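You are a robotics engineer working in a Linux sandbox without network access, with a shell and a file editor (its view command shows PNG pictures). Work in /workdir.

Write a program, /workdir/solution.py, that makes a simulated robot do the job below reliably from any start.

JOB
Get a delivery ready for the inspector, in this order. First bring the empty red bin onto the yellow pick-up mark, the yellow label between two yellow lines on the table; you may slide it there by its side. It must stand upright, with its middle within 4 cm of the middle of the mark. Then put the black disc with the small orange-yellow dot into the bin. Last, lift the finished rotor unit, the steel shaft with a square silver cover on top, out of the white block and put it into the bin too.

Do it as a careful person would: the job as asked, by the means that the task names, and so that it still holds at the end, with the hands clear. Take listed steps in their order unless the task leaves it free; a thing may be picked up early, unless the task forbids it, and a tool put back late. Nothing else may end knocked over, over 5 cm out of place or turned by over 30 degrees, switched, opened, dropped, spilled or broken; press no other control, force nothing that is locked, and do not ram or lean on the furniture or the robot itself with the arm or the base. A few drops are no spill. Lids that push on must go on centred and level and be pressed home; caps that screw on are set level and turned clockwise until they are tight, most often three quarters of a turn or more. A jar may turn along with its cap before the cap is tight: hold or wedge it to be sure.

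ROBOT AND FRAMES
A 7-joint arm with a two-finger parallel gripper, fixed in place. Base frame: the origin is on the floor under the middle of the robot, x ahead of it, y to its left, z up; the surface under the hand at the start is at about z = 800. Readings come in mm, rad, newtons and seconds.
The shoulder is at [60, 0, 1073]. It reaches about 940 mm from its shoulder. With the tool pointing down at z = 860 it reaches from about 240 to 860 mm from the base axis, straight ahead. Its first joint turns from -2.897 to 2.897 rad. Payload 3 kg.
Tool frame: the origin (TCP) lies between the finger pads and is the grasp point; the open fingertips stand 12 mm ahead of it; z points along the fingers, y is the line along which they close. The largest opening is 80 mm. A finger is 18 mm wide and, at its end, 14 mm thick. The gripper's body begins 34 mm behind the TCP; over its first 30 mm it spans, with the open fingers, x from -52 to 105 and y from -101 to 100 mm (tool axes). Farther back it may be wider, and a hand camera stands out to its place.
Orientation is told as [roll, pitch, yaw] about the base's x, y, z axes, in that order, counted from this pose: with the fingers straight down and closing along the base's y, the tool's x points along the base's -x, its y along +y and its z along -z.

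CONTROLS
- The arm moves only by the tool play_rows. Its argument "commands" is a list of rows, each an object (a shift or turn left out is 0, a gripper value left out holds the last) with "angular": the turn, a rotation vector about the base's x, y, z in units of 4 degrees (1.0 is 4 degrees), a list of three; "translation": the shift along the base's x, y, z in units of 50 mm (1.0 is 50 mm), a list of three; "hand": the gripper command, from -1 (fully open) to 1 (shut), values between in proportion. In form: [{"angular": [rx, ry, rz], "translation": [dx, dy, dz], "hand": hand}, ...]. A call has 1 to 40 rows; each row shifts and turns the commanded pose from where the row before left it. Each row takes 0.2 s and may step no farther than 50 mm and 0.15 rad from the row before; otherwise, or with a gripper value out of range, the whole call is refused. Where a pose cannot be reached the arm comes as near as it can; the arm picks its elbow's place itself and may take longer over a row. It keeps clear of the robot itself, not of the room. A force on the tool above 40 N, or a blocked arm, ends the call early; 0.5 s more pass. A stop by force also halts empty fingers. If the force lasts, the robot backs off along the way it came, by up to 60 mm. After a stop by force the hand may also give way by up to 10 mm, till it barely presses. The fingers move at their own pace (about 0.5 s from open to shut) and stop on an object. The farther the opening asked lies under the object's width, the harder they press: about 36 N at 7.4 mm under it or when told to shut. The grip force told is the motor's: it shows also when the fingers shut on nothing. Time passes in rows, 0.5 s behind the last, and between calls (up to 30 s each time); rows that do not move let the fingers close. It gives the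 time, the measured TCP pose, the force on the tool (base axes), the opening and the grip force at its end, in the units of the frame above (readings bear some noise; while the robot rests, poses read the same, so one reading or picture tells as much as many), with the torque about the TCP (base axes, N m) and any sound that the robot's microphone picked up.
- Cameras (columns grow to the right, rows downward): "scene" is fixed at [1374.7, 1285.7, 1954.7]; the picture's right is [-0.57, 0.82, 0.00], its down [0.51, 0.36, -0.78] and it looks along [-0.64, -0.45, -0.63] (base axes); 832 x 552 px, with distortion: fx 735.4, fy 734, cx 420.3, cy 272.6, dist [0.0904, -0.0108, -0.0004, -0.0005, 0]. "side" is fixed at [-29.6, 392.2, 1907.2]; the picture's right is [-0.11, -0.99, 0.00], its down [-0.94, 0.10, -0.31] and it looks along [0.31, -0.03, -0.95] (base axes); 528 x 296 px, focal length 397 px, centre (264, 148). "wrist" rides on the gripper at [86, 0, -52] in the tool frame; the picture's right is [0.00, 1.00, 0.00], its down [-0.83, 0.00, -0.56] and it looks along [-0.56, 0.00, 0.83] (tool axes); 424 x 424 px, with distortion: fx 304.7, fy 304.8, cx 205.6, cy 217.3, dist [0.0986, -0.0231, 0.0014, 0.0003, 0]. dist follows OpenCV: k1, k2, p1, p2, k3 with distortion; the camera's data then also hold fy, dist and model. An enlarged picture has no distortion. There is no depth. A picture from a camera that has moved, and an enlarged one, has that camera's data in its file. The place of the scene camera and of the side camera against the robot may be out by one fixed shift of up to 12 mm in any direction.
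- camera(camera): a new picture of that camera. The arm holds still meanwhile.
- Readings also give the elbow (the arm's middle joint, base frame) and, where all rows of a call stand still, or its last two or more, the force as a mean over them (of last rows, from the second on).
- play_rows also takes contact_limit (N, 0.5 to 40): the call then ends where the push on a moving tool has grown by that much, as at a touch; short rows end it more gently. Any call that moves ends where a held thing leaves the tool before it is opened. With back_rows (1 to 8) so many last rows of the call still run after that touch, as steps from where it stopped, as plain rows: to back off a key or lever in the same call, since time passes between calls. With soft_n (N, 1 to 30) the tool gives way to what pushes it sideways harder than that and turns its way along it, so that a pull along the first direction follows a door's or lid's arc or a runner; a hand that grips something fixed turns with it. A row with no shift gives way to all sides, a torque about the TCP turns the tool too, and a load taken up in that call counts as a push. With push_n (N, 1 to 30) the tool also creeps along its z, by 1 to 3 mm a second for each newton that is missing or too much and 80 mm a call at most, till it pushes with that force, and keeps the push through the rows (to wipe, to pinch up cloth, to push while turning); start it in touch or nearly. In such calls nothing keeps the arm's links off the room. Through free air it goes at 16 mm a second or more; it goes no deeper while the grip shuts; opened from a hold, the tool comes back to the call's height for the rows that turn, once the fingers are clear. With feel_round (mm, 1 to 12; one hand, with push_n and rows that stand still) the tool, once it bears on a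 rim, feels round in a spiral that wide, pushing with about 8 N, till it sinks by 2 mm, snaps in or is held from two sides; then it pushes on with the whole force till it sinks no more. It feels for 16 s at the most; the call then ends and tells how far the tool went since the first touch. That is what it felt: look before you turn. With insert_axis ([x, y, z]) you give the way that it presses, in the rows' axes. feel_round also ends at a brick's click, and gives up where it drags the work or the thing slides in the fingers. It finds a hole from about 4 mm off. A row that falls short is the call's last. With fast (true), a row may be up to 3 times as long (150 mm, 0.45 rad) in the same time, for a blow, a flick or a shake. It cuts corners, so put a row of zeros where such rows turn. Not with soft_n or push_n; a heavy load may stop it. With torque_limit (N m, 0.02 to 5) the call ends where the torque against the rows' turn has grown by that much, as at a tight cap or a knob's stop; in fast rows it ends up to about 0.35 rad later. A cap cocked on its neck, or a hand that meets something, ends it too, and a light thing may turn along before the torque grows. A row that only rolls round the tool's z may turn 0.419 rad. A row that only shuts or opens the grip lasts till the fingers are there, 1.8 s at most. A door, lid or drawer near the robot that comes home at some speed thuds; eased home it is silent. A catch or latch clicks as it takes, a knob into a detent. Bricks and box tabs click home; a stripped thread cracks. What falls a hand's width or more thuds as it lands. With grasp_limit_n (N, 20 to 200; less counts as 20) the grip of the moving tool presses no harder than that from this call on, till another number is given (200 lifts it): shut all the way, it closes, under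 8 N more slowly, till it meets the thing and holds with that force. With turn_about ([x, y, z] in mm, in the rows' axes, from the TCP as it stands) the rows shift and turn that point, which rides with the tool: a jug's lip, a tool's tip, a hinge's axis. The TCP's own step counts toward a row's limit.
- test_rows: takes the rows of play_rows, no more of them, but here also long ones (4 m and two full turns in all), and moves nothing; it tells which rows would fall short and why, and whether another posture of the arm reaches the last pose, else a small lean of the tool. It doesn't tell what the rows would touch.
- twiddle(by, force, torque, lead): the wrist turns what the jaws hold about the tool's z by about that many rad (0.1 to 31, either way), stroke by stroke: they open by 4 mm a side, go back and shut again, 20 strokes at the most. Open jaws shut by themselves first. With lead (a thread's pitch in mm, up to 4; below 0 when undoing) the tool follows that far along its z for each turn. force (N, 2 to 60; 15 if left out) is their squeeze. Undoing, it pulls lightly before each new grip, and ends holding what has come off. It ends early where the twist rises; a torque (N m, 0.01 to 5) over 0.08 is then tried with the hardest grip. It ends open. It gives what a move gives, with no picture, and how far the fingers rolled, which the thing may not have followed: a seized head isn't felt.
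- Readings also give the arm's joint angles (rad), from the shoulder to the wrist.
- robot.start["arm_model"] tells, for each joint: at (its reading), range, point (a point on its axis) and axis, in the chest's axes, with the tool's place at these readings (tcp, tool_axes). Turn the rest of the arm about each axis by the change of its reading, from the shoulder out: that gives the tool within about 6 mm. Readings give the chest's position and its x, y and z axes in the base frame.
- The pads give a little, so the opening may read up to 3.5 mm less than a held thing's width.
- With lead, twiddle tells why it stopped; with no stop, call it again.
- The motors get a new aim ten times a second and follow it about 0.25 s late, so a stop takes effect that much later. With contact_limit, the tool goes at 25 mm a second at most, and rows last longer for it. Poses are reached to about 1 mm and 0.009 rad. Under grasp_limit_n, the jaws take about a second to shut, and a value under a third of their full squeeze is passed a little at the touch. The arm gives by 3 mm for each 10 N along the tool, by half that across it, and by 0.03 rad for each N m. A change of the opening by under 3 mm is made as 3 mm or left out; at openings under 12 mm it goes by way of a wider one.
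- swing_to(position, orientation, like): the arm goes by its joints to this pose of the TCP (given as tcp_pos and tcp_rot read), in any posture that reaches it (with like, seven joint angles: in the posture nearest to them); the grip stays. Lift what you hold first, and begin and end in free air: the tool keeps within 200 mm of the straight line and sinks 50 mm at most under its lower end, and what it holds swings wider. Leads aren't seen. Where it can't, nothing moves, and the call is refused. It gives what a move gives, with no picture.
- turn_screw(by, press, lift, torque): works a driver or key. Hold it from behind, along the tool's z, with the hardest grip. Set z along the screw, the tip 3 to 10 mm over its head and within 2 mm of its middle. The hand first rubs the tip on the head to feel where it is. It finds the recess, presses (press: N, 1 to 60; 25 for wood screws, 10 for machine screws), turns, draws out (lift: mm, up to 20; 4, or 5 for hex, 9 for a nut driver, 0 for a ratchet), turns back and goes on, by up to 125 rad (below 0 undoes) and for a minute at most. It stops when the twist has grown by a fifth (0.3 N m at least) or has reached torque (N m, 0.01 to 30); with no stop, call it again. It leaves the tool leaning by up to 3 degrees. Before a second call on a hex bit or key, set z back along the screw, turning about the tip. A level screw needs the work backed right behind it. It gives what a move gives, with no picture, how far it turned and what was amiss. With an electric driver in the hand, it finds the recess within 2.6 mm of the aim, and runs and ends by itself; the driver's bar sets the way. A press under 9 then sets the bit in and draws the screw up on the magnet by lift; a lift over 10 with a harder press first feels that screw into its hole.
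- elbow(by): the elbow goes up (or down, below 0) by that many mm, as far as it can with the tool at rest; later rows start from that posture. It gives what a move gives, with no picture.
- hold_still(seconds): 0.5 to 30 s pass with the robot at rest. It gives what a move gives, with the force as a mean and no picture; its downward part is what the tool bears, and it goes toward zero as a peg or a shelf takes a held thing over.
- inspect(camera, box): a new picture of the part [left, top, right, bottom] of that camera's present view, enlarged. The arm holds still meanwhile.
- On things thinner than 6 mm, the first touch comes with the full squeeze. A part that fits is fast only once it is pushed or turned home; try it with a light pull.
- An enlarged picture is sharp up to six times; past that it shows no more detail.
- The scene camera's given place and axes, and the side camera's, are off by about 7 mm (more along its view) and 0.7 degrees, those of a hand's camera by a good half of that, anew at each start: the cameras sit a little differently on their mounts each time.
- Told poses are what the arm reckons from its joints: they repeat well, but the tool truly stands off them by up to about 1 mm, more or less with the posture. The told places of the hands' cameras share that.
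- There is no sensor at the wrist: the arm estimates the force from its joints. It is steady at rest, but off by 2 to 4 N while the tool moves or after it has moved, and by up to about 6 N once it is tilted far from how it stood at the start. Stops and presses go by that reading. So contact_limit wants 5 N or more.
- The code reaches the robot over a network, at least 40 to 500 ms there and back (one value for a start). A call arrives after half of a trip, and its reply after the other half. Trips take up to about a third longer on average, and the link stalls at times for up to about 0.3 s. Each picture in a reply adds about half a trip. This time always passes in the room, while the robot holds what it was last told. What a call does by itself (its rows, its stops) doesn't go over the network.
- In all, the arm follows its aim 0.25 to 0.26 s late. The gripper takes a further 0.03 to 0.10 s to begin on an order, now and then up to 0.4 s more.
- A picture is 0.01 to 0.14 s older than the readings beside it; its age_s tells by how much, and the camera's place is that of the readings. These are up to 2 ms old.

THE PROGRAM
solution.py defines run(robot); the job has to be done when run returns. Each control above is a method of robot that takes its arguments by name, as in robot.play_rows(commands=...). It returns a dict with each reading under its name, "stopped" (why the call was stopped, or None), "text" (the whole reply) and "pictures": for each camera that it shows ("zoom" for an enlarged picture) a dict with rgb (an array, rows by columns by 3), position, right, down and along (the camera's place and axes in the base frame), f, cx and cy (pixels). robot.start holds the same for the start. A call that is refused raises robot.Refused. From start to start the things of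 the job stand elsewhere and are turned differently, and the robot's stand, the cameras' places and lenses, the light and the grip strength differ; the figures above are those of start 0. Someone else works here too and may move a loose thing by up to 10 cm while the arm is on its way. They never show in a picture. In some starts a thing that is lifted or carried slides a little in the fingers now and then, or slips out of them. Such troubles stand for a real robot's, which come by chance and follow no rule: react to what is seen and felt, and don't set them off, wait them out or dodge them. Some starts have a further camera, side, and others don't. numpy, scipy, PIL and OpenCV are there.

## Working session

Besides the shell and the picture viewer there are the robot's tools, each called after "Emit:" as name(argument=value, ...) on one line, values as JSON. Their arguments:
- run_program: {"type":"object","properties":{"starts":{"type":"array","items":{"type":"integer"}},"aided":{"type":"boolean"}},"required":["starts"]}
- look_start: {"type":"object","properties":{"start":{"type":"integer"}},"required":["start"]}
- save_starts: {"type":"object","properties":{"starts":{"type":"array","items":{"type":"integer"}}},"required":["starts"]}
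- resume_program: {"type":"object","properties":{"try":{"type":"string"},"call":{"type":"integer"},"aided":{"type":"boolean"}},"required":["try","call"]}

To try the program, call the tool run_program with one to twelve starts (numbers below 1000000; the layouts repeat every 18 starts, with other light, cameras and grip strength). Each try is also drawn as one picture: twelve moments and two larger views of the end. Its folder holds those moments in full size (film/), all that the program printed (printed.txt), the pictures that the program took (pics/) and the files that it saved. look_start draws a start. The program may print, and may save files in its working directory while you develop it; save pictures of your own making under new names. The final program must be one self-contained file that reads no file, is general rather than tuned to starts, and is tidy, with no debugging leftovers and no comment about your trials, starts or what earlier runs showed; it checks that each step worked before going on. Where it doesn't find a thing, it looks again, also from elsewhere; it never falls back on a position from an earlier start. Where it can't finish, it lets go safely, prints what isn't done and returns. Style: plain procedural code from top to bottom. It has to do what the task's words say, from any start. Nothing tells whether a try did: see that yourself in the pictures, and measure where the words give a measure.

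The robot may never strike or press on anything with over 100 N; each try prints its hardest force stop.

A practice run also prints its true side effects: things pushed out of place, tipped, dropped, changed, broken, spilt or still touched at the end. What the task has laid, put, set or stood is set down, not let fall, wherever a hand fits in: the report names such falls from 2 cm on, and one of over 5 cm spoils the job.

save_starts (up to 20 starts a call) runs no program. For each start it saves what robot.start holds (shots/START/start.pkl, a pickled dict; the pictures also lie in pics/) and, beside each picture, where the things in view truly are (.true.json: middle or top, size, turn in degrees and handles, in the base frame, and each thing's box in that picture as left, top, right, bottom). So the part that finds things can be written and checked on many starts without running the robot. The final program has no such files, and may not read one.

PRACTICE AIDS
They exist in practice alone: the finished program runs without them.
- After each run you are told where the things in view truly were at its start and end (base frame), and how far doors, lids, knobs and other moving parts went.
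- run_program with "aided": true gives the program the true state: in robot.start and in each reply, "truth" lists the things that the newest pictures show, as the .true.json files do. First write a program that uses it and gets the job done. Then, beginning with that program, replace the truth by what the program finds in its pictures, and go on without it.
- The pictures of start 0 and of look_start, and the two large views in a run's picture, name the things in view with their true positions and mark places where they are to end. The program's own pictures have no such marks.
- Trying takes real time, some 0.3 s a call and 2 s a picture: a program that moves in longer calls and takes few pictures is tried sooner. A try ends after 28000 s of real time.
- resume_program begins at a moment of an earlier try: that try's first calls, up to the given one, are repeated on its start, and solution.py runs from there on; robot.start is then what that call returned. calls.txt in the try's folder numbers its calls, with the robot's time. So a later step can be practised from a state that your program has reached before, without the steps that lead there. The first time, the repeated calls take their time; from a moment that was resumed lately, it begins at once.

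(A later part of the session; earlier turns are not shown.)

Emit:
run_program(starts=[5,11,15,2], aided=true)

```text
start 5: the program ran to its end; ended at 174 s after 78 calls; force stops 0; side effects: none; picture: runs/016_start5/film.png
truly, at the start (base frame, mm): red bin middle [475.0, 412.0, 850.0], turned 11.0 degrees; yellow pick-up mark top [617.0, 602.0, 800.0], turned -45.0 degrees; test disc middle [187.0, 491.0, 806.0], turned 134.0 degrees; pressed rotor unit middle [268.0, 548.0, 886.0], turned -45.0 degrees; bench scale tare button middle [563.0, 37.0, 819.0], slid to -0.0 (shut 0.0, open 2.0); bench scale middle [585.0, 136.0, 809.0], turned -45.0 degrees; arbor press ram middle [714.0, 361.0, 1123.0], slid to 0.0 (shut 0.0, open 39.0); gauge measure button middle [646.0, -16.0, 842.0], slid to -0.0 (shut 0.0, open 4.0); arbor press lever middle [751.0, 333.0, 1228.0], turned to -0.0 degrees (shut 0.0, open 90.0); gauge probe middle [738.0, -31.0, 955.0], slid to -0.0 (shut 0.0, open 60.0)
truly, at the end (base frame, mm): red bin middle [602.0, 588.0, 850.0], turned -45.0 degrees; yellow pick-up mark top [617.0, 602.0, 800.0], turned -45.0 degrees; test disc middle [575.0, 612.0, 810.0], turned 44.0 degrees; pressed rotor unit middle [605.0, 573.0, 831.0], turned -112.0 degrees; arbor press ram middle [714.0, 361.0, 1123.0], slid to 0.0 (shut 0.0, open 39.0); arbor press lever middle [751.0, 333.0, 1228.0], turned to -0.0 degrees (shut 0.0, open 90.0); back cover of the pressed unit middle [648.0, 617.0, 846.0], turned to -2.5 degrees (shut 0.0, open 360.0); white unit stand middle [268.0, 548.0, 834.0], turned -45.0 degrees
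truly, parts that move: bench scale tare button slides from 0 (shut) to 2 (open) mm: -0 at the start, -0 to -0 on the way, -0 at the end; arbor press ram slides from 0 (shut) to 39 (open) mm: 0 at the start, 0 to 0 on the way, 0 at the end; gauge measure button slides from 0 (shut) to 4 (open) mm: -0 at the start, -0 to -0 on the way, -0 at the end; arbor press lever turns from 0 (shut) to 90 (open) degrees: -0 at the start, -0 to -0 on the way, -0 at the end; gauge probe slides from 0 (shut) to 60 (open) mm: -0 at the start, -0 to -0 on the way, -0 at the end; back cover of the pressed unit turns from 0 (shut) to 360 (open) degrees: 0 at the start, -2.5 to 3.1 on the way, -2.5 at the end; balancer lid turns from 0 (shut) to 95 (open) degrees: -0 at the start, -0 to -0 on the way, -0 at the end; red emergency stop slides from 0 (shut) to 8 (open) mm: 0 at the start, 0 to 0 on the way, 0 at the end
the disc slipped out of the fingers
the disc slipped out of the fingers
Done.

start 11: the program ran to its end; ended at 235 s after 134 calls; force stops 0; side effects: none; picture: runs/016_start11/film.png
truly, at the start (base frame, mm): red bin middle [310.0, 766.0, 850.0], turned -123.0 degrees; yellow pick-up mark top [546.0, 673.0, 800.0], turned -45.0 degrees; test disc middle [150.0, 459.0, 806.0], turned -71.0 degrees; pressed rotor unit middle [51.0, 765.0, 886.0], turned -45.0 degrees; back cover of the pressed unit middle [51.0, 765.0, 949.0], turned to 0.0 degrees (shut 0.0, open 360.0)
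truly, at the end (base frame, mm): red bin middle [534.0, 661.0, 850.0], turned 135.0 degrees; yellow pick-up mark top [546.0, 673.0, 800.0], turned -45.0 degrees; test disc middle [150.0, 459.0, 806.0], turned -71.0 degrees; pressed rotor unit middle [51.0, 765.0, 886.0], turned -45.0 degrees; bench scale middle [368.0, 354.0, 809.0], turned -45.0 degrees; arbor press ram middle [643.0, 432.0, 1123.0], slid to 0.0 (shut 0.0, open 39.0); bench scale tare button middle [346.0, 254.0, 819.0], slid to -0.0 (shut 0.0, open 2.0); red emergency stop middle [155.0, 856.0, 858.0], slid to 0.0 (shut 0.0, open 8.0); white unit stand middle [51.0, 765.0, 834.0], turned -45.0 degrees; back cover of the pressed unit middle [51.0, 765.0, 949.0], turned to 0.0 degrees (shut 0.0, open 360.0)
truly, parts that move: back cover of the pressed unit turns from 0 (shut) to 360 (open) degrees: 0 at the start, 0 to 0 on the way, 0 at the end; arbor press ram slides from 0 (shut) to 39 (open) mm: 0 at the start, 0 to 0 on the way, 0 at the end; red emergency stop slides from 0 (shut) to 8 (open) mm: 0 at the start, 0 to 0 on the way, 0 at the end; press power switch turns from 0 (shut) to 90 (open) degrees: 90 at the start, 90 to 90 on the way, 90 at the end; counter reset button slides from 0 (shut) to 4 (open) mm: -0 at the start, -0 to -0 on the way, -0 at the end; bench scale tare button slides from 0 (shut) to 2 (open) mm: -0 at the start, -0 to -0 on the way, -0 at the end; arbor press lever turns from 0 (shut) to 90 (open) degrees: -0 at the start, -0 to -0 on the way, -0 at the end

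start 15: the program ran to its end; ended at 273 s after 131 calls; force stops 1, the hardest at 40 N; side effects: none; picture: runs/016_start15/film.png
truly, at the start (base frame, mm): red bin middle [355.0, 321.0, 850.0], turned -57.0 degrees; yellow pick-up mark top [511.0, 638.0, 800.0], turned -45.0 degrees; test disc middle [49.0, 440.0, 806.0], turned 35.0 degrees; pressed rotor unit middle [170.0, 575.0, 886.0], turned -45.0 degrees; gauge probe middle [632.0, 4.0, 955.0], slid to -0.0 (shut 0.0, open 60.0); arbor press ram middle [608.0, 396.0, 1123.0], slid to 0.0 (shut 0.0, open 39.0); arbor press lever middle [644.0, 368.0, 1228.0], turned to -0.0 degrees (shut 0.0, open 90.0); bench scale middle [487.0, 163.0, 809.0], turned -45.0 degrees; bench scale tare button middle [465.0, 64.0, 819.0], slid to -0.0 (shut 0.0, open 2.0); gauge measure button middle [540.0, 19.0, 842.0], slid to -0.0 (shut 0.0, open 4.0); gauge air valve middle [711.0, -18.0, 852.0], turned to 0.0 degrees (shut 0.0, open 90.0); balancer start button middle [799.0, 127.0, 897.0], slid to -0.0 (shut 0.0, open 4.0); balancer lid middle [818.0, 252.0, 939.0], turned to -0.0 degrees (shut 0.0, open 95.0); balancer power switch middle [777.0, 98.0, 850.0], turned to 0.0 degrees (shut 0.0, open 90.0); balancer spindle middle [820.0, 255.0, 915.0], turned to 0.0 degrees (shut 0.0, open 360.0)
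truly, at the end (base frame, mm): red bin middle [512.0, 638.0, 850.0], turned -45.0 degrees; yellow pick-up mark top [511.0, 638.0, 800.0], turned -45.0 degrees; test disc middle [494.0, 660.0, 810.0], turned -96.0 degrees; pressed rotor unit middle [517.0, 615.0, 831.0], turned -138.0 degrees; back cover of the pressed unit middle [561.0, 658.0, 846.0], turned to 3.6 degrees (shut 0.0, open 360.0); arbor press ram middle [608.0, 396.0, 1123.0], slid to 0.0 (shut 0.0, open 39.0); white unit stand middle [170.0, 575.0, 834.0], turned -45.0 degrees; arbor press lever middle [644.0, 368.0, 1228.0], turned to -0.0 degrees (shut 0.0, open 90.0)
truly, parts that move: gauge probe slides from 0 (shut) to 60 (open) mm: -0 at the start, -0 to -0 on the way, -0 at the end; arbor press ram slides from 0 (shut) to 39 (open) mm: 0 at the start, 0 to 0 on the way, 0 at the end; arbor press lever turns from 0 (shut) to 90 (open) degrees: -0 at the start, -0 to -0 on the way, -0 at the end; bench scale tare button slides from 0 (shut) to 2 (open) mm: -0 at the start, -0 to -0 on the way, -0 at the end; gauge measure button slides from 0 (shut) to 4 (open) mm: -0 at the start, -0 to -0 on the way, -0 at the end; gauge air valve turns from 0 (shut) to 90 (open) degrees: 0 at the start, 0 to 0 on the way, 0 at the end; balancer start button slides from 0 (shut) to 4 (open) mm: -0 at the start, -0 to -0 on the way, -0 at the end; balancer lid turns from 0 (shut) to 95 (open) degrees: -0 at the start, -0 to -0 on the way, -0 at the end
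the disc slipped out of the fingers
the fingers missed the disc
the disc slipped out of the fingers
the fingers missed the disc
the disc slipped out of the fingers
the disc slipped out of the fingers
the disc slipped out of the fingers

start 2: the program ran to its end; ended at 133 s after 67 calls; force stops 0; side effects: none; picture: runs/016_start2/film.png
truly, at the start (base frame, mm): red bin middle [306.0, 552.0, 850.0], turned -120.0 degrees; yellow pick-up mark top [616.0, 603.0, 800.0], turned -45.0 degrees; test disc middle [25.0, 611.0, 806.0], turned 136.0 degrees; pressed rotor unit middle [143.0, 673.0, 886.0], turned -45.0 degrees; back cover of the pressed unit middle [143.0, 673.0, 949.0], turned to 0.0 degrees (shut 0.0, open 360.0); white unit stand middle [143.0, 673.0, 834.0], turned -45.0 degrees; press power switch middle [159.0, 796.0, 844.0], turned to 90.0 degrees (shut 0.0, open 90.0)
truly, at the end (base frame, mm): red bin middle [603.0, 587.0, 850.0], turned -45.0 degrees; yellow pick-up mark top [616.0, 603.0, 800.0], turned -45.0 degrees; test disc middle [580.0, 606.0, 810.0], turned 46.0 degrees; pressed rotor unit middle [613.0, 566.0, 831.0], turned -145.0 degrees; arbor press ram middle [714.0, 361.0, 1123.0], slid to 0.0 (shut 0.0, open 39.0); arbor press lever middle [750.0, 333.0, 1228.0], turned to -0.0 degrees (shut 0.0, open 90.0); back cover of the pressed unit middle [656.0, 610.0, 846.0], turned to 5.3 degrees (shut 0.0, open 360.0); bench scale middle [460.0, 261.0, 809.0], turned -45.0 degrees
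truly, parts that move: back cover of the pressed unit turns from 0 (shut) to 360 (open) degrees: 0 at the start, 0 to 6.1 on the way, 5.3 at the end; press power switch turns from 0 (shut) to 90 (open) degrees: 90 at the start, 90 to 90 on the way, 90 at the end; arbor press ram slides from 0 (shut) to 39 (open) mm: 0 at the start, 0 to 0 on the way, 0 at the end; red emergency stop slides from 0 (shut) to 8 (open) mm: 0 at the start, 0 to 0 on the way, 0 at the end; bench scale tare button slides from 0 (shut) to 2 (open) mm: -0 at the start, -0 to -0 on the way, -0 at the end; arbor press lever turns from 0 (shut) to 90 (open) degrees: -0 at the start, -0 to -0 on the way, -0 at the end; counter reset button slides from 0 (shut) to 4 (open) mm: -0 at the start, -0 to -0 on the way, -0 at the end; press button slides from 0 (shut) to 4 (open) mm: -0 at the start, -0 to -0 on the way, -0 at the end
the fingers met something above the bin's wall
Done.
```

```bash
cd /workdir; ls; cat build.sh; wc -l src/*; cat src/a_base.py src/b_pictures.py src/c_bin.py
```

```text
body.py
body_collect.py
body_unit1.py
body_unitD.py
build.sh
dev.py
ds.py
ds2.py
lg.py
lib.py
lst.py
mont.py
mounts.pkl
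pics
rep.py
runs
sh.py
shots
sol.py
solution.py
src
start0
t1.py
t2.py
t3.py
t4.py
t5.py
t6.py
v
x1.py
#!/bin/sh
cd /workdir; cat src/*.py > sol.py
if [ "$1" = final ]; then cp sol.py solution.py; else cat sol.py dev.py > solution.py; fi
   87 src/a_base.py
   82 src/b_pictures.py
   71 src/c_bin.py
  143 src/d_things.py
  151 src/e_motion.py
  100 src/f_look.py
  246 src/g_steps.py
   33 src/h_job.py
  913 total
"""Put the red bin on the pick-up mark, then the dotted disc and the rotor unit into it.

Lengths are in mm, angles in rad, places in the robot's base frame.
"""
import cv2
import numpy as np
from scipy import ndimage
from scipy.optimize import least_squares
from scipy.spatial import cKDTree
from scipy.spatial.transform import Rotation

TABLE = 800.0
UP = np.array([0.0, 0.0, 1.0])
QUARTER = np.pi / 2

# The robot.
SHOULDER = np.array([60.0, 0.0, 1073.0])
TOOL_DOWN = np.diag([-1.0, 1.0, -1.0])
CAMERA_PLACE = np.array([86.0, 0.0, -52.0])
CAMERA_TILT = np.radians(34)
WRIST_LENGTH, WRIST_OFFSET, ARM_LENGTH = 207.0, 88.0, 712.0
YAW_RANGE = (-2.07, 3.65)
TRAVEL_HEIGHT, UNIT_TRAVEL_HEIGHT = 215.0, 245.0

# The things; heights count from the table.
BIN_HALF = np.array([117.5, 75.0])
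BIN_HEIGHT, BIN_WALL, BIN_FLOOR, BIN_CORNER = 100.0, 4.0, 4.0, 7.0
MARK_PATCHES = [(0, 0, 50, 10), (-97, 0, 5, 70), (97, 0, 5, 70)]
DISC_RADIUS, DISC_HEIGHT, DOT_RADIUS, DOT_CIRCLE = 29.5, 10.0, 4.0, 20.0
BLOCK_HALF, BLOCK_HEIGHT = 55.0, 68.0
COVER_HALF, COVER_FLAT, COVER_LOW, COVER_TOP = 38.0, 25.0, 140.0, 158.0

# The grips.
PINCH_OPENING, DISC_OPENING, UNIT_OPENING = 44.0, 72.0, 50.0
PINCH_HEIGHT = 75.0
UNIT_GRIP, UNIT_LENGTH, TIP_RADIUS = 33.0, 143.0, 7.5
CARRY_TILT, LANDING_TILT, LYING_TILT = np.radians([48, 57, 75])


class Trouble(Exception):
    """A step did not go as planned."""


# ---------------------------------------------------------------- geometry

def heading(angle):
    return np.array([np.cos(angle), np.sin(angle), 0.0])


def wrap(angle, lowest=-np.pi, period=2 * np.pi):
    return (angle - lowest) % period + lowest


def turn(vector):
    return Rotation.from_rotvec(vector).as_matrix()


def bearing(point):
    return np.arctan2(point[1] - SHOULDER[1], point[0] - SHOULDER[0])


def radius(point):
    return np.hypot(point[0] - SHOULDER[0], point[1] - SHOULDER[1])


def apart(a, b):
    return np.hypot(a[0] - b[0], a[1] - b[1])


def to_base(spot, points):
    """A spot is (x, y, yaw) on the table; points are given in its axes."""
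    return np.asarray(points, float) @ turn(UP * spot[2]).T + [spot[0], spot[1], TABLE]


def to_spot(spot, points):
    return (np.asarray(points, float) - [spot[0], spot[1], TABLE]) @ turn(UP * spot[2])


def tool_pose(reply):
    return np.array(reply["tcp_pos"], float), Rotation.from_euler("xyz", reply["tcp_rot"]).as_matrix() @ TOOL_DOWN


def aim(yaw, toward=0.0, lean=0.0):
    """Tool axes for fingers that point down and lean toward a heading; the camera trails the yaw."""
    return turn(lean * heading(toward - QUARTER)) @ turn(UP * yaw) @ TOOL_DOWN


# ---------------------------------------------------------------- pictures

def make_view(reply, camera):
    """A picture with its camera's data, and the pixels that the hand or its load may hide."""
    picture = reply["pictures"][camera]
    view = {"rgb": np.asarray(picture["rgb"], np.float32)[..., :3],
            "place": np.array(picture["position"], float),
            "axes": np.array([picture["right"], picture["down"], picture["along"]], float).T,
            "focal": np.array([picture["f"], picture.get("fy", picture["f"])], float),
            "centre": np.array([picture["cx"], picture["cy"]], float),
            "dist": np.array(picture.get("dist", np.zeros(5)), float)}
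    rows, columns = np.indices(view["rgb"].shape[:2])
    view["free"] = np.ones(rows.shape, bool)
    if camera == "wrist":
        place, axes = tool_pose(reply)
        ray = rays(view, np.stack([columns, rows], -1)) @ view["axes"].T @ axes
        at_fingers = CAMERA_PLACE - ray * (CAMERA_PLACE[0] / np.minimum(ray[..., :1], -1e-3))
        between = (np.abs(at_fingers[..., 1]) < 24) & (reply["finger_gap"] > 75)
        view["free"] = (at_fingers[..., 2] > (26 if reply["finger_gap"] > 75 else 56)) | between
    return view


def corrected(view, mount):
    """The view with its camera shifted and turned by mount, in the camera's own axes."""
    return dict(view, place=view["place"] + view["axes"] @ mount[:3], axes=view["axes"] @ turn(mount[3:6]))


def rays(view, pixels):
    """The rays through pixels, in the camera's axes, at depth 1."""
    bent = (np.asarray(pixels, float) - view["centre"]) / view["focal"]
    flat = cv2.undistortPoints(bent.reshape(-1, 1, 2), np.eye(3), view["dist"]).reshape(bent.shape)
    return np.concatenate([flat, np.ones_like(flat[..., :1])], -1)


def on_level(view, pixels, height):
    ray = rays(view, pixels) @ view["axes"].T
    return view["place"] + ray * ((TABLE + height - view["place"][2]) / np.minimum(ray[..., 2:], -1e-3))


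def flatten(view, points):
    local = (points - view["place"]) @ view["axes"]
    return local[..., :2] / np.maximum(local[..., 2:], 5.0)


def project(view, points):
    flat = np.clip(flatten(view, points), -1.3, 1.3)
    x, y = flat[..., 0], flat[..., 1]
    k1, k2, p1, p2, k3 = view["dist"]
    r2 = x * x + y * y
    swell = 1 + r2 * (k1 + r2 * (k2 + r2 * k3))
    bent = np.stack([x * swell + 2 * p1 * x * y + p2 * (r2 + 2 * x * x),
                     y * swell + 2 * p2 * x * y + p1 * (r2 + 2 * y * y)], -1)
    return bent * view["focal"] + view["centre"]


def sample(image, pixels):
    """The image's values at an array of pixels with two leading axes; zero outside it."""
    return cv2.remap(image.astype(np.float32), pixels.astype(np.float32), None, cv2.INTER_LINEAR)


def ground(middle, half, step, height=0.0):
    """A square grid of points on a level."""
    ticks = np.arange(-half, half + step / 2, step)
    x, y = np.meshgrid(middle[0] + ticks, middle[1] + ticks)
    return np.stack([x, y, np.full_like(x, TABLE + height)], -1)


def colours(view):
    """Red, green and blue, smoothed a little."""
    return cv2.GaussianBlur(view["rgb"], (0, 0), 0.7).transpose(2, 0, 1)


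def red_mask(view):
    r, g, b = colours(view)
    return (r - g > 0.13 * (r + g) + 3) & (g - b < 0.4 * (r - b) + 3)


def yellow_mask(view):
    r, g, b = colours(view)
    return (np.minimum(r, g) - b > 0.16 * (r + g) / 2 + 8) & (g > 0.62 * r)


# ---------------------------------------------------------------- finding the bin

def bin_corners():
    angles = np.concatenate([k * QUARTER + np.linspace(0, QUARTER, 3) for k in range(4)])
    signs = np.repeat([[1, 1], [-1, 1], [-1, -1], [1, -1]], 3, axis=0)
    ring = signs * (BIN_HALF - BIN_CORNER) + BIN_CORNER * np.stack([np.cos(angles), np.sin(angles)], -1)
    return np.array([[x, y, z] for z in (0, BIN_HEIGHT) for x, y in ring])


def beyond_outline(view, spot, flat):
    """By how many pixels points of the picture lie outside the outline of a bin at spot."""
    corners = flatten(view, to_base(spot, bin_corners()))
    hull = corners[cv2.convexHull(corners.astype(np.float32), returnPoints=False)[:, 0]]
    sides = np.roll(hull, -1, 0) - hull
    normals = sides[:, ::-1] * [1, -1] / (np.linalg.norm(sides, axis=1, keepdims=True) + 1e-9)
    return (flat @ normals.T - (hull * normals).sum(1)).max(-1) * view["focal"][0]


def red_patch(view):
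    """The largest red patch, and the rays along its border where nothing cuts into it."""
    mask = ndimage.binary_opening(ndimage.binary_closing(red_mask(view), iterations=2), iterations=2)
    labels, count = ndimage.label(mask)
    sizes = np.bincount(labels.ravel())[1:]
    if count == 0 or sizes.max() < 300:
        return np.zeros_like(mask), None
    patch = ndimage.binary_fill_holes(labels == 1 + sizes.argmax())
    hull = cv2.convexHull(np.argwhere(patch)[:, ::-1].astype(np.int32))
    filled = cv2.fillConvexPoly(np.zeros(patch.shape, np.uint8), hull, 1)
    outer = ~ndimage.binary_erosion(filled, iterations=4) & ndimage.binary_erosion(view["free"], iterations=5)
    border = np.argwhere(patch & ~ndimage.binary_erosion(patch) & outer)[:, ::-1]
    return patch, rays(view, border[::1 + len(border) // 400])[:, :2] if len(border) > 40 else None


def find_bin(view, expected=None):
    """The spot of the upright bin, its yaw along its length; None unless its outline fits well."""
    patch, border = red_patch(view)
    if border is None:
        return None
    probes = np.argwhere(view["free"])[::37, ::-1]
    red, flat = patch[probes[:, 1], probes[:, 0]], rays(view, probes)[:, :2]
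    middle = on_level(view, np.argwhere(patch).mean(0)[::-1], 0.6 * BIN_HEIGHT)
    slack = 6 * view["focal"][0] / np.linalg.norm(middle - view["place"])
    guesses = [(middle[0], middle[1], yaw) for yaw in np.arange(6) * np.pi / 6]
    best, best_overlap = None, 0.8
    for guess in guesses if expected is None else [expected] + guesses:
        spot = np.array(guess, float)
        for scale in (3 * slack, slack / 3):
            spot = least_squares(lambda s: beyond_outline(view, s, border) + 1, spot, loss="cauchy",
                                 f_scale=scale, x_scale=[100, 100, 1], max_nfev=25).x
        inside = beyond_outline(view, spot, flat) < 0
        overlap = (inside & red).sum() / max((inside | red).sum(), 1)
        if overlap > best_overlap + 0.02 and np.mean(np.abs(beyond_outline(view, spot, border)) < slack) > 0.8:
            best, best_overlap = spot, overlap
    return best


def fit_mount(views, spot):
    """The hand camera's mounting error, from views of the bin from opposite sides; None if they disagree."""
    borders = [red_patch(view)[1] for view in views]
    spread = np.array([3.5, 3.5, 3.5, 0.006, 0.006, 0.006, 0.5])

    def misfit(x):
        edges = [beyond_outline(corrected(v, x), x[7:], b) + 0.5 + x[6] for v, b in zip(views, borders)]
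        edges = np.concatenate(edges)
        return np.concatenate([np.arcsinh(edges) / 3, x[:7] / spread])

    fit = least_squares(misfit, np.concatenate([np.zeros(7), spot]), loss="soft_l1",
                        x_scale=np.concatenate([spread, [5, 5, 0.03]]))
    return fit.x, np.abs(fit.fun[:-7]).mean() * 3
```

```bash
cd /workdir; cat src/d_things.py src/e_motion.py
```

```text
# ---------------------------------------------------------------- finding the other things

def correlate(image, kernel):
    return cv2.filter2D(image.astype(np.float32), -1, kernel.astype(np.float32), borderType=cv2.BORDER_CONSTANT)


def kernel_axes(half, step, yaw=0.0):
    """The two coordinates, in axes turned by yaw, of the cells of a square kernel."""
    ticks = np.arange(-(half // step), half // step + 1) * step
    x, y = np.meshgrid(ticks, ticks)
    return x * np.cos(yaw) + y * np.sin(yaw), y * np.cos(yaw) - x * np.sin(yaw)


def peak(score):
    return np.unravel_index(np.argmax(score), score.shape)


def find_mark(views, near):
    """The spot of the mark, its y axis leading away from the robot. The bin may hide most of it."""
    spot = None
    for half, step, yaws in ((520, 4, np.arange(60) * np.pi / 60), (150, 1.5, np.arange(-8, 9) * 0.006)):
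        grid = ground(near if spot is None else spot, half, step)
        seen, yellow, covered = np.zeros((3,) + grid.shape[:2])
        for view in views:
            pixels, red = project(view, grid), ndimage.binary_dilation(red_patch(view)[0], iterations=2)
            seen += sample(view["free"] & ~red, pixels)
            yellow += sample(yellow_mask(view) & view["free"] & ~red, pixels)
            covered = np.maximum(covered, sample(red, pixels))
        yellow = yellow / np.maximum(seen, 1)
        plain = np.where(seen > 0.5, 1 - yellow, 0.3 * (1 - covered))
        best = -np.inf
        for yaw in yaws + (0 if spot is None else spot[2]):
            u, v = kernel_axes(135, step, yaw)
            outside = np.min([np.maximum(np.abs(u - x) - a, np.abs(v - y) - b) for x, y, a, b in MARK_PATCHES], 0)
            paint = np.clip(0.5 - outside / step, 0, 1)
            margin = (outside > 4) & (outside < 22)
            score = (correlate(yellow, paint - margin) - correlate(plain, 0.5 * paint)) * step ** 2
            if score.max() > best:
                best, found = score.max(), np.array([*grid[peak(score)][:2], yaw])
        spot = found
    spot[2] = wrap(spot[2], bearing(spot) - np.pi, np.pi)
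    return spot if best > 600 else None


def find_disc(view, near, half, height=0.0):
    """The middle of the black disc with the orange dot that lies on a level, or None."""
    step = 1.5
    grid = ground(near, half + 45, step, height + 0.65 * DISC_HEIGHT)
    pixels = project(view, grid)
    r, g, b = (sample(channel, pixels) for channel in view["rgb"].transpose(2, 0, 1))
    seen = sample(view["free"], pixels)
    light = np.log(np.maximum(r, np.maximum(g, b)) + 12) * seen
    u, v = kernel_axes(45, step)
    distance = np.hypot(u, v)
    face = (distance > 11) & (distance < DISC_RADIUS)
    around = (distance > DISC_RADIUS) & (distance < DISC_RADIUS + 7)
    contrast = (correlate(light, around) / np.maximum(correlate(seen, around), 1)
                - correlate(light, face) / np.maximum(correlate(seen, face), 1))
    contrast[correlate(seen, face) < 0.97 * face.sum()] = 0
    orange = cv2.GaussianBlur(np.minimum(r - b, 2.5 * (g - b)), (0, 0), 1.0)
    tint = correlate(np.abs(r - b), face) / face.sum()
    dot = cv2.dilate(orange, (np.abs(distance - DOT_CIRCLE) < DOT_RADIUS).astype(np.uint8))
    dark = correlate(light, face) / face.sum() < np.log(0.55 * np.median(view["rgb"].max(2)) + 12)
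    score = contrast * (contrast == ndimage.maximum_filter(contrast, 25)) * dark * (dot > np.maximum(25, 4.5 * tint))
    DEBUG.update(disc=(score.max(), dot[peak(score)], tint[peak(score)]))
    return grid[peak(score)] if score.max() > 0.3 else None


def edge_field(view, grid, step):
    """The edges on a level grid: their strength up to 1, with twice the angle of their normal as the phase."""
    pixels = project(view, grid)
    image = cv2.GaussianBlur(sample(np.log(view["rgb"] + 25), pixels), (0, 0), 0.8)
    image = np.dstack([image.mean(2), 3 * (image[..., 0] - image[..., 2])])
    slope = (np.gradient(image, axis=1) + 1j * np.gradient(image, axis=0)) / step
    edges = (slope ** 2).sum(2) / ((np.abs(slope) ** 2).sum(2) + 0.012 ** 2)
    return edges * ndimage.binary_erosion(sample(view["free"], pixels) > 0.99, iterations=3)


def edge_match(edges, kernel):
    return (correlate(edges.real, kernel.real) + correlate(edges.imag, kernel.imag)) / np.abs(kernel).sum()


def fit_outline(view, near, play, height, corners, period):
    """The best score and spot, within play of near, of a level polygon that repeats each period of yaw."""
    corners = np.array([complex(*corner) for corner in corners])
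    size = np.abs(corners).max() + 6
    grid = ground(near, size + play, 1.0, height)
    edges, allowed = edge_field(view, grid, 1.0), np.linalg.norm(grid[..., :2] - near[:2], axis=2) <= play
    best = -np.inf, None
    for yaw in np.arange(0, period, 0.06):
        u, v = kernel_axes(size, 1.0, yaw)
        kernel = np.zeros(u.shape, complex)
        for start, side in zip(corners, np.roll(corners, -1) - corners):
            local = (u + 1j * v - start) * abs(side) / side
            weight = np.exp(-(local.imag / 1.5) ** 2) * (local.real > 0) * (local.real < abs(side))
            kernel -= weight * (side / abs(side) * np.exp(1j * yaw)) ** 2
        score = edge_match(edges, kernel) * allowed
        if score.max() > best[0]:
            best = score.max(), np.array([*grid[peak(score)][:2], yaw])
    return best


def find_standing_unit(view, near, half):
    """The spots of the block and of the cover, known by its hub and ribs, of the unit in it; or None."""
    step = 1.5
    grid = ground(near, half + 35, step, COVER_TOP - 2)
    edges = edge_field(view, grid, step)
    u, v = kernel_axes(42, step)
    distance, rings = np.hypot(u, v), np.exp(2j * np.arctan2(v, u))
    wheel = np.minimum(edge_match(edges, rings * (np.abs(distance - 13) < 6)),
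                       2 * edge_match(edges, rings * (np.abs(distance - 35) < 6)))
    square = [(x * BLOCK_HALF, y * BLOCK_HALF) for x, y in ((1, 1), (-1, 1), (-1, -1), (1, -1))]
    octagon = [turn(UP * k * QUARTER)[:2, :2] @ [COVER_HALF, y] for k in range(4) for y in (-COVER_FLAT, COVER_FLAT)]
    for _ in range(4):
        if wheel.max() < 0.25:
            break
        hub = grid[peak(wheel)]
        cover_score, cover = fit_outline(view, hub, 7, COVER_TOP, octagon, QUARTER)
        block_score, block = fit_outline(view, hub, 16, BLOCK_HEIGHT, square, QUARTER)
        if min(cover_score, block_score) > 0.33 and cover_score + block_score > 0.85:
            return block, cover
        wheel[np.linalg.norm(grid - hub, axis=2) < 40] = 0
    return None


def find_fixtures(views, bin_spot):
    """Points of the table on which every view shows coloured equipment, with room round a red stop button."""
    grid = ground(SHOULDER, 1100, 10, 35)
    seen, cool, red = np.zeros((3,) + grid.shape[:2])
    for view in views:
        r, g, b = colours(view)
        tint = (g + b - 2 * r) / (g + b + 2 * r + 30)
        pixels = project(view, grid)
        visible = (sample(view["free"], pixels) > 0.5) & (beyond_outline(view, bin_spot, flatten(view, grid)) > 8)
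        seen += visible
        for votes, mask in ((cool, tint > np.median(tint) + 0.065), (red, red_mask(view))):
            mask = ndimage.binary_dilation(ndimage.binary_opening(mask, iterations=2), iterations=3)
            votes += visible * (sample(mask, pixels) > 0.5)
    button = ndimage.binary_dilation((seen > 1) & (red == seen), np.ones((7, 7)))
    return grid[button | (seen > 0) & (cool == seen)][:, :2]


DEBUG = {}
# ---------------------------------------------------------------- room for the hand

def overreach(place, axes):
    """By how much a tool pose lies beyond the arm's reach; below zero if within it."""
    wrist = place - WRIST_LENGTH * axes[:, 2] - SHOULDER
    along = wrist @ axes[:, 2]
    return np.hypot(along, np.linalg.norm(wrist - along * axes[:, 2]) - WRIST_OFFSET) - ARM_LENGTH


def within_reach(place, axes):
    return place - heading(bearing(place)) * max(0.0, 1.1 * overreach(place, axes) + 4)


def wrist_yaw(yaw, place):
    """The yaw as the last joint has to make it, counted from the arm's bearing."""
    return wrap(yaw - bearing(place), np.mean(YAW_RANGE) - np.pi)


def hand_points(opening):
    """Points on the fingers, the gripper's body, its camera and the wrist, in the tool frame."""
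    def sheet(profile, half_width):
        line = np.concatenate([np.linspace(a, b, 2 + int(apart(a, b) / 12)) for a, b in zip(profile, profile[1:])])
        return [(x, y, z) for x, z in line for y in np.linspace(-half_width, half_width, 2 + int(half_width / 10))]

    fingers = [(x, side * (opening / 2 + y), z) for x in (-9, 9) for side in (-1, 1)
               for y, z in ((0, 12), (14, 12), (17, 0), (21, -12), (27, -30))]
    wrist = [(50 * np.cos(a), 50 * np.sin(a), z) for a in np.arange(12) * np.pi / 6 for z in (-120, -160, -200)]
    return np.array(fingers + wrist + sheet([(-25, -105), (-17, -34), (17, -34), (25, -105)], 101)
                    + sheet([(-30, -46), (-52, -46), (-52, -82)], 25) + sheet([(27, -90), (80, -70)], 15)
                    + sheet([(75, -61), (96, -46), (110, -68)], 22), float)


def bin_walls(spot):
    """Obstacles are upright boxes: (spot, half length, half width, height)."""
    (a, b), wall = BIN_HALF - BIN_WALL / 2, BIN_WALL / 2
    return [((*to_base(spot, [x, y, 0])[:2], spot[2]), u + wall, v + wall, BIN_HEIGHT)
            for x, y, u, v in ((a, 0, 0, b), (-a, 0, 0, b), (0, b, a, 0), (0, -b, a, 0))]


def clearance(job, points, boxes=()):
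    """The least distance of each set of points from the fixtures, the block, the unit in it and the boxes."""
    boxes = list(boxes) + [(job["block"], BLOCK_HALF, BLOCK_HALF, BLOCK_HEIGHT)]
    if job["cover"] is not None:
        boxes.append((job["cover"], COVER_HALF, COVER_HALF, COVER_TOP + 8))
    least = job["fixtures"].query(points[..., :2], distance_upper_bound=100)[0] - 5
    for spot, a, b, height in boxes:
        local = to_spot(spot, points)
        outside = np.stack([np.abs(local[..., 0]) - a, np.abs(local[..., 1]) - b, local[..., 2] - height], -1)
        least = np.minimum(least, np.linalg.norm(np.maximum(outside, 0), axis=-1) + np.minimum(outside.max(-1), 0))
    return least.min(-1)


# ---------------------------------------------------------------- moving

def here(job):
    return tool_pose(job["now"])


def tilt_and_yaw(axes):
    normal = np.cross(-UP, axes[:, 2])
    sine = np.linalg.norm(normal)
    tilt = normal / max(sine, 1e-9) * np.arctan2(sine, -axes[2, 2])
    level = turn(-tilt) @ axes @ TOOL_DOWN
    return tilt, np.arctan2(level[1, 0], level[0, 0])


def way(start, goal, speed):
    """One pose a row from start to goal, at speed mm/s: round the shoulder, the wrist kept within its range."""
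    ends = []
    for place, axes in (start, goal):
        tilt, yaw = tilt_and_yaw(axes)
        ends.append(np.array([bearing(place), radius(place), place[2], wrist_yaw(yaw, place), *tilt]))
    change = ends[1] - ends[0]
    length = np.linalg.norm([change[0] * max(ends[0][1], ends[1][1]), change[1], change[2]])
    angle = abs(change[0] + change[3]) + np.linalg.norm(change[4:])
    count = max(1, int(np.ceil(max(length / (0.2 * speed), angle / min(0.13, speed / 1000 + 0.01)))))
    states = ends[0] + np.arange(1, count + 1)[:, None] / count * change
    return [(SHOULDER * [1, 1, 0] + s[1] * heading(s[0]) + UP * s[2], turn(s[4:]) @ aim(s[0] + s[3])) for s in states]


def follow(job, poses, opening=None, feel=None):
    """Play the poses. False if a touch of feel newtons ended them; Trouble if something else did."""
    rows, (place, axes) = [], here(job)
    for next_place, next_axes in poses:
        rows.append({"translation": ((next_place - place) / 50).tolist(),
                     "angular": (Rotation.from_matrix(next_axes @ axes.T).as_rotvec() / np.radians(4)).tolist()})
        place, axes = next_place, next_axes
    if opening is not None:
        rows[0]["hand"] = 1 - opening / 40
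    for first in range(0, len(rows), 40):
        job["now"] = job["robot"].play_rows(commands=rows[first:first + 40], **({"contact_limit": feel} if feel else {}))
        if job["load"] and job["now"]["finger_gap"] < job["least_gap"]:
            lost, job["load"] = job["load"], None
            raise Trouble(f"the {lost} slipped out of the fingers")
        if job["now"]["stopped"] and feel:
            return False
        if job["now"]["stopped"]:
            raise Trouble(f"the arm was stopped: {job['now']['stopped']}")
    return True


def move(job, place, axes=None, speed=200, opening=None, feel=None):
    start = here(job)
    return follow(job, way(start, (place, start[1] if axes is None else axes), speed), opening, feel)


def feel_to(job, place, speed, force, axes=None):
    """Move gently; False if something is in the way. The force reading drifts, so only a repeated touch counts."""
    axes = here(job)[1] if axes is None else axes
    for _ in range(4):
        start = here(job)[0]
        if move(job, place, axes, speed, feel=force) or np.linalg.norm(here(job)[0] - place) < 3:
            return True
        if np.linalg.norm(here(job)[0] - start) < 5:
            break
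    return False


def at_height(place, height):
    return np.array([place[0], place[1], TABLE + height])


def rise(job, height=TRAVEL_HEIGHT):
    """Straight up, slowly while the hand may be between walls."""
    for level, speed in ((min(height, BIN_HEIGHT + 25), 60), (height, 200)):
        place, axes = here(job)
        if place[2] < TABLE + level - 3:
            move(job, within_reach(at_height(place, level), axes), speed=speed)


def travel(job, place, axes, opening=None, speed=200):
    """Over everything on the table to a pose, or to as near it as the arm reaches."""
    rise(job)
    move(job, within_reach(place, axes), axes, speed, opening)


def grasp(job, name, least_gap, most_gap):
    """Shut the fingers; True if they hold something as wide as expected."""
    job["now"] = job["robot"].play_rows(commands=[{"hand": 1}])
    held = least_gap <= job["now"]["finger_gap"] <= most_gap and not job["now"]["stopped"]
    job["load"], job["least_gap"] = name if held else None, 0.6 * least_gap
    return held


def release(job, opening):
    """Open the fingers by degrees, so that the load settles gently."""
    gap, job["load"] = job["now"]["finger_gap"] if job["load"] else opening, None
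    widths = np.linspace(min(gap + 4, opening), opening, 1 + int(max(opening - gap, 0) / 6))
    job["now"] = job["robot"].play_rows(commands=[{"hand": 1 - width / 40} for width in widths])
```

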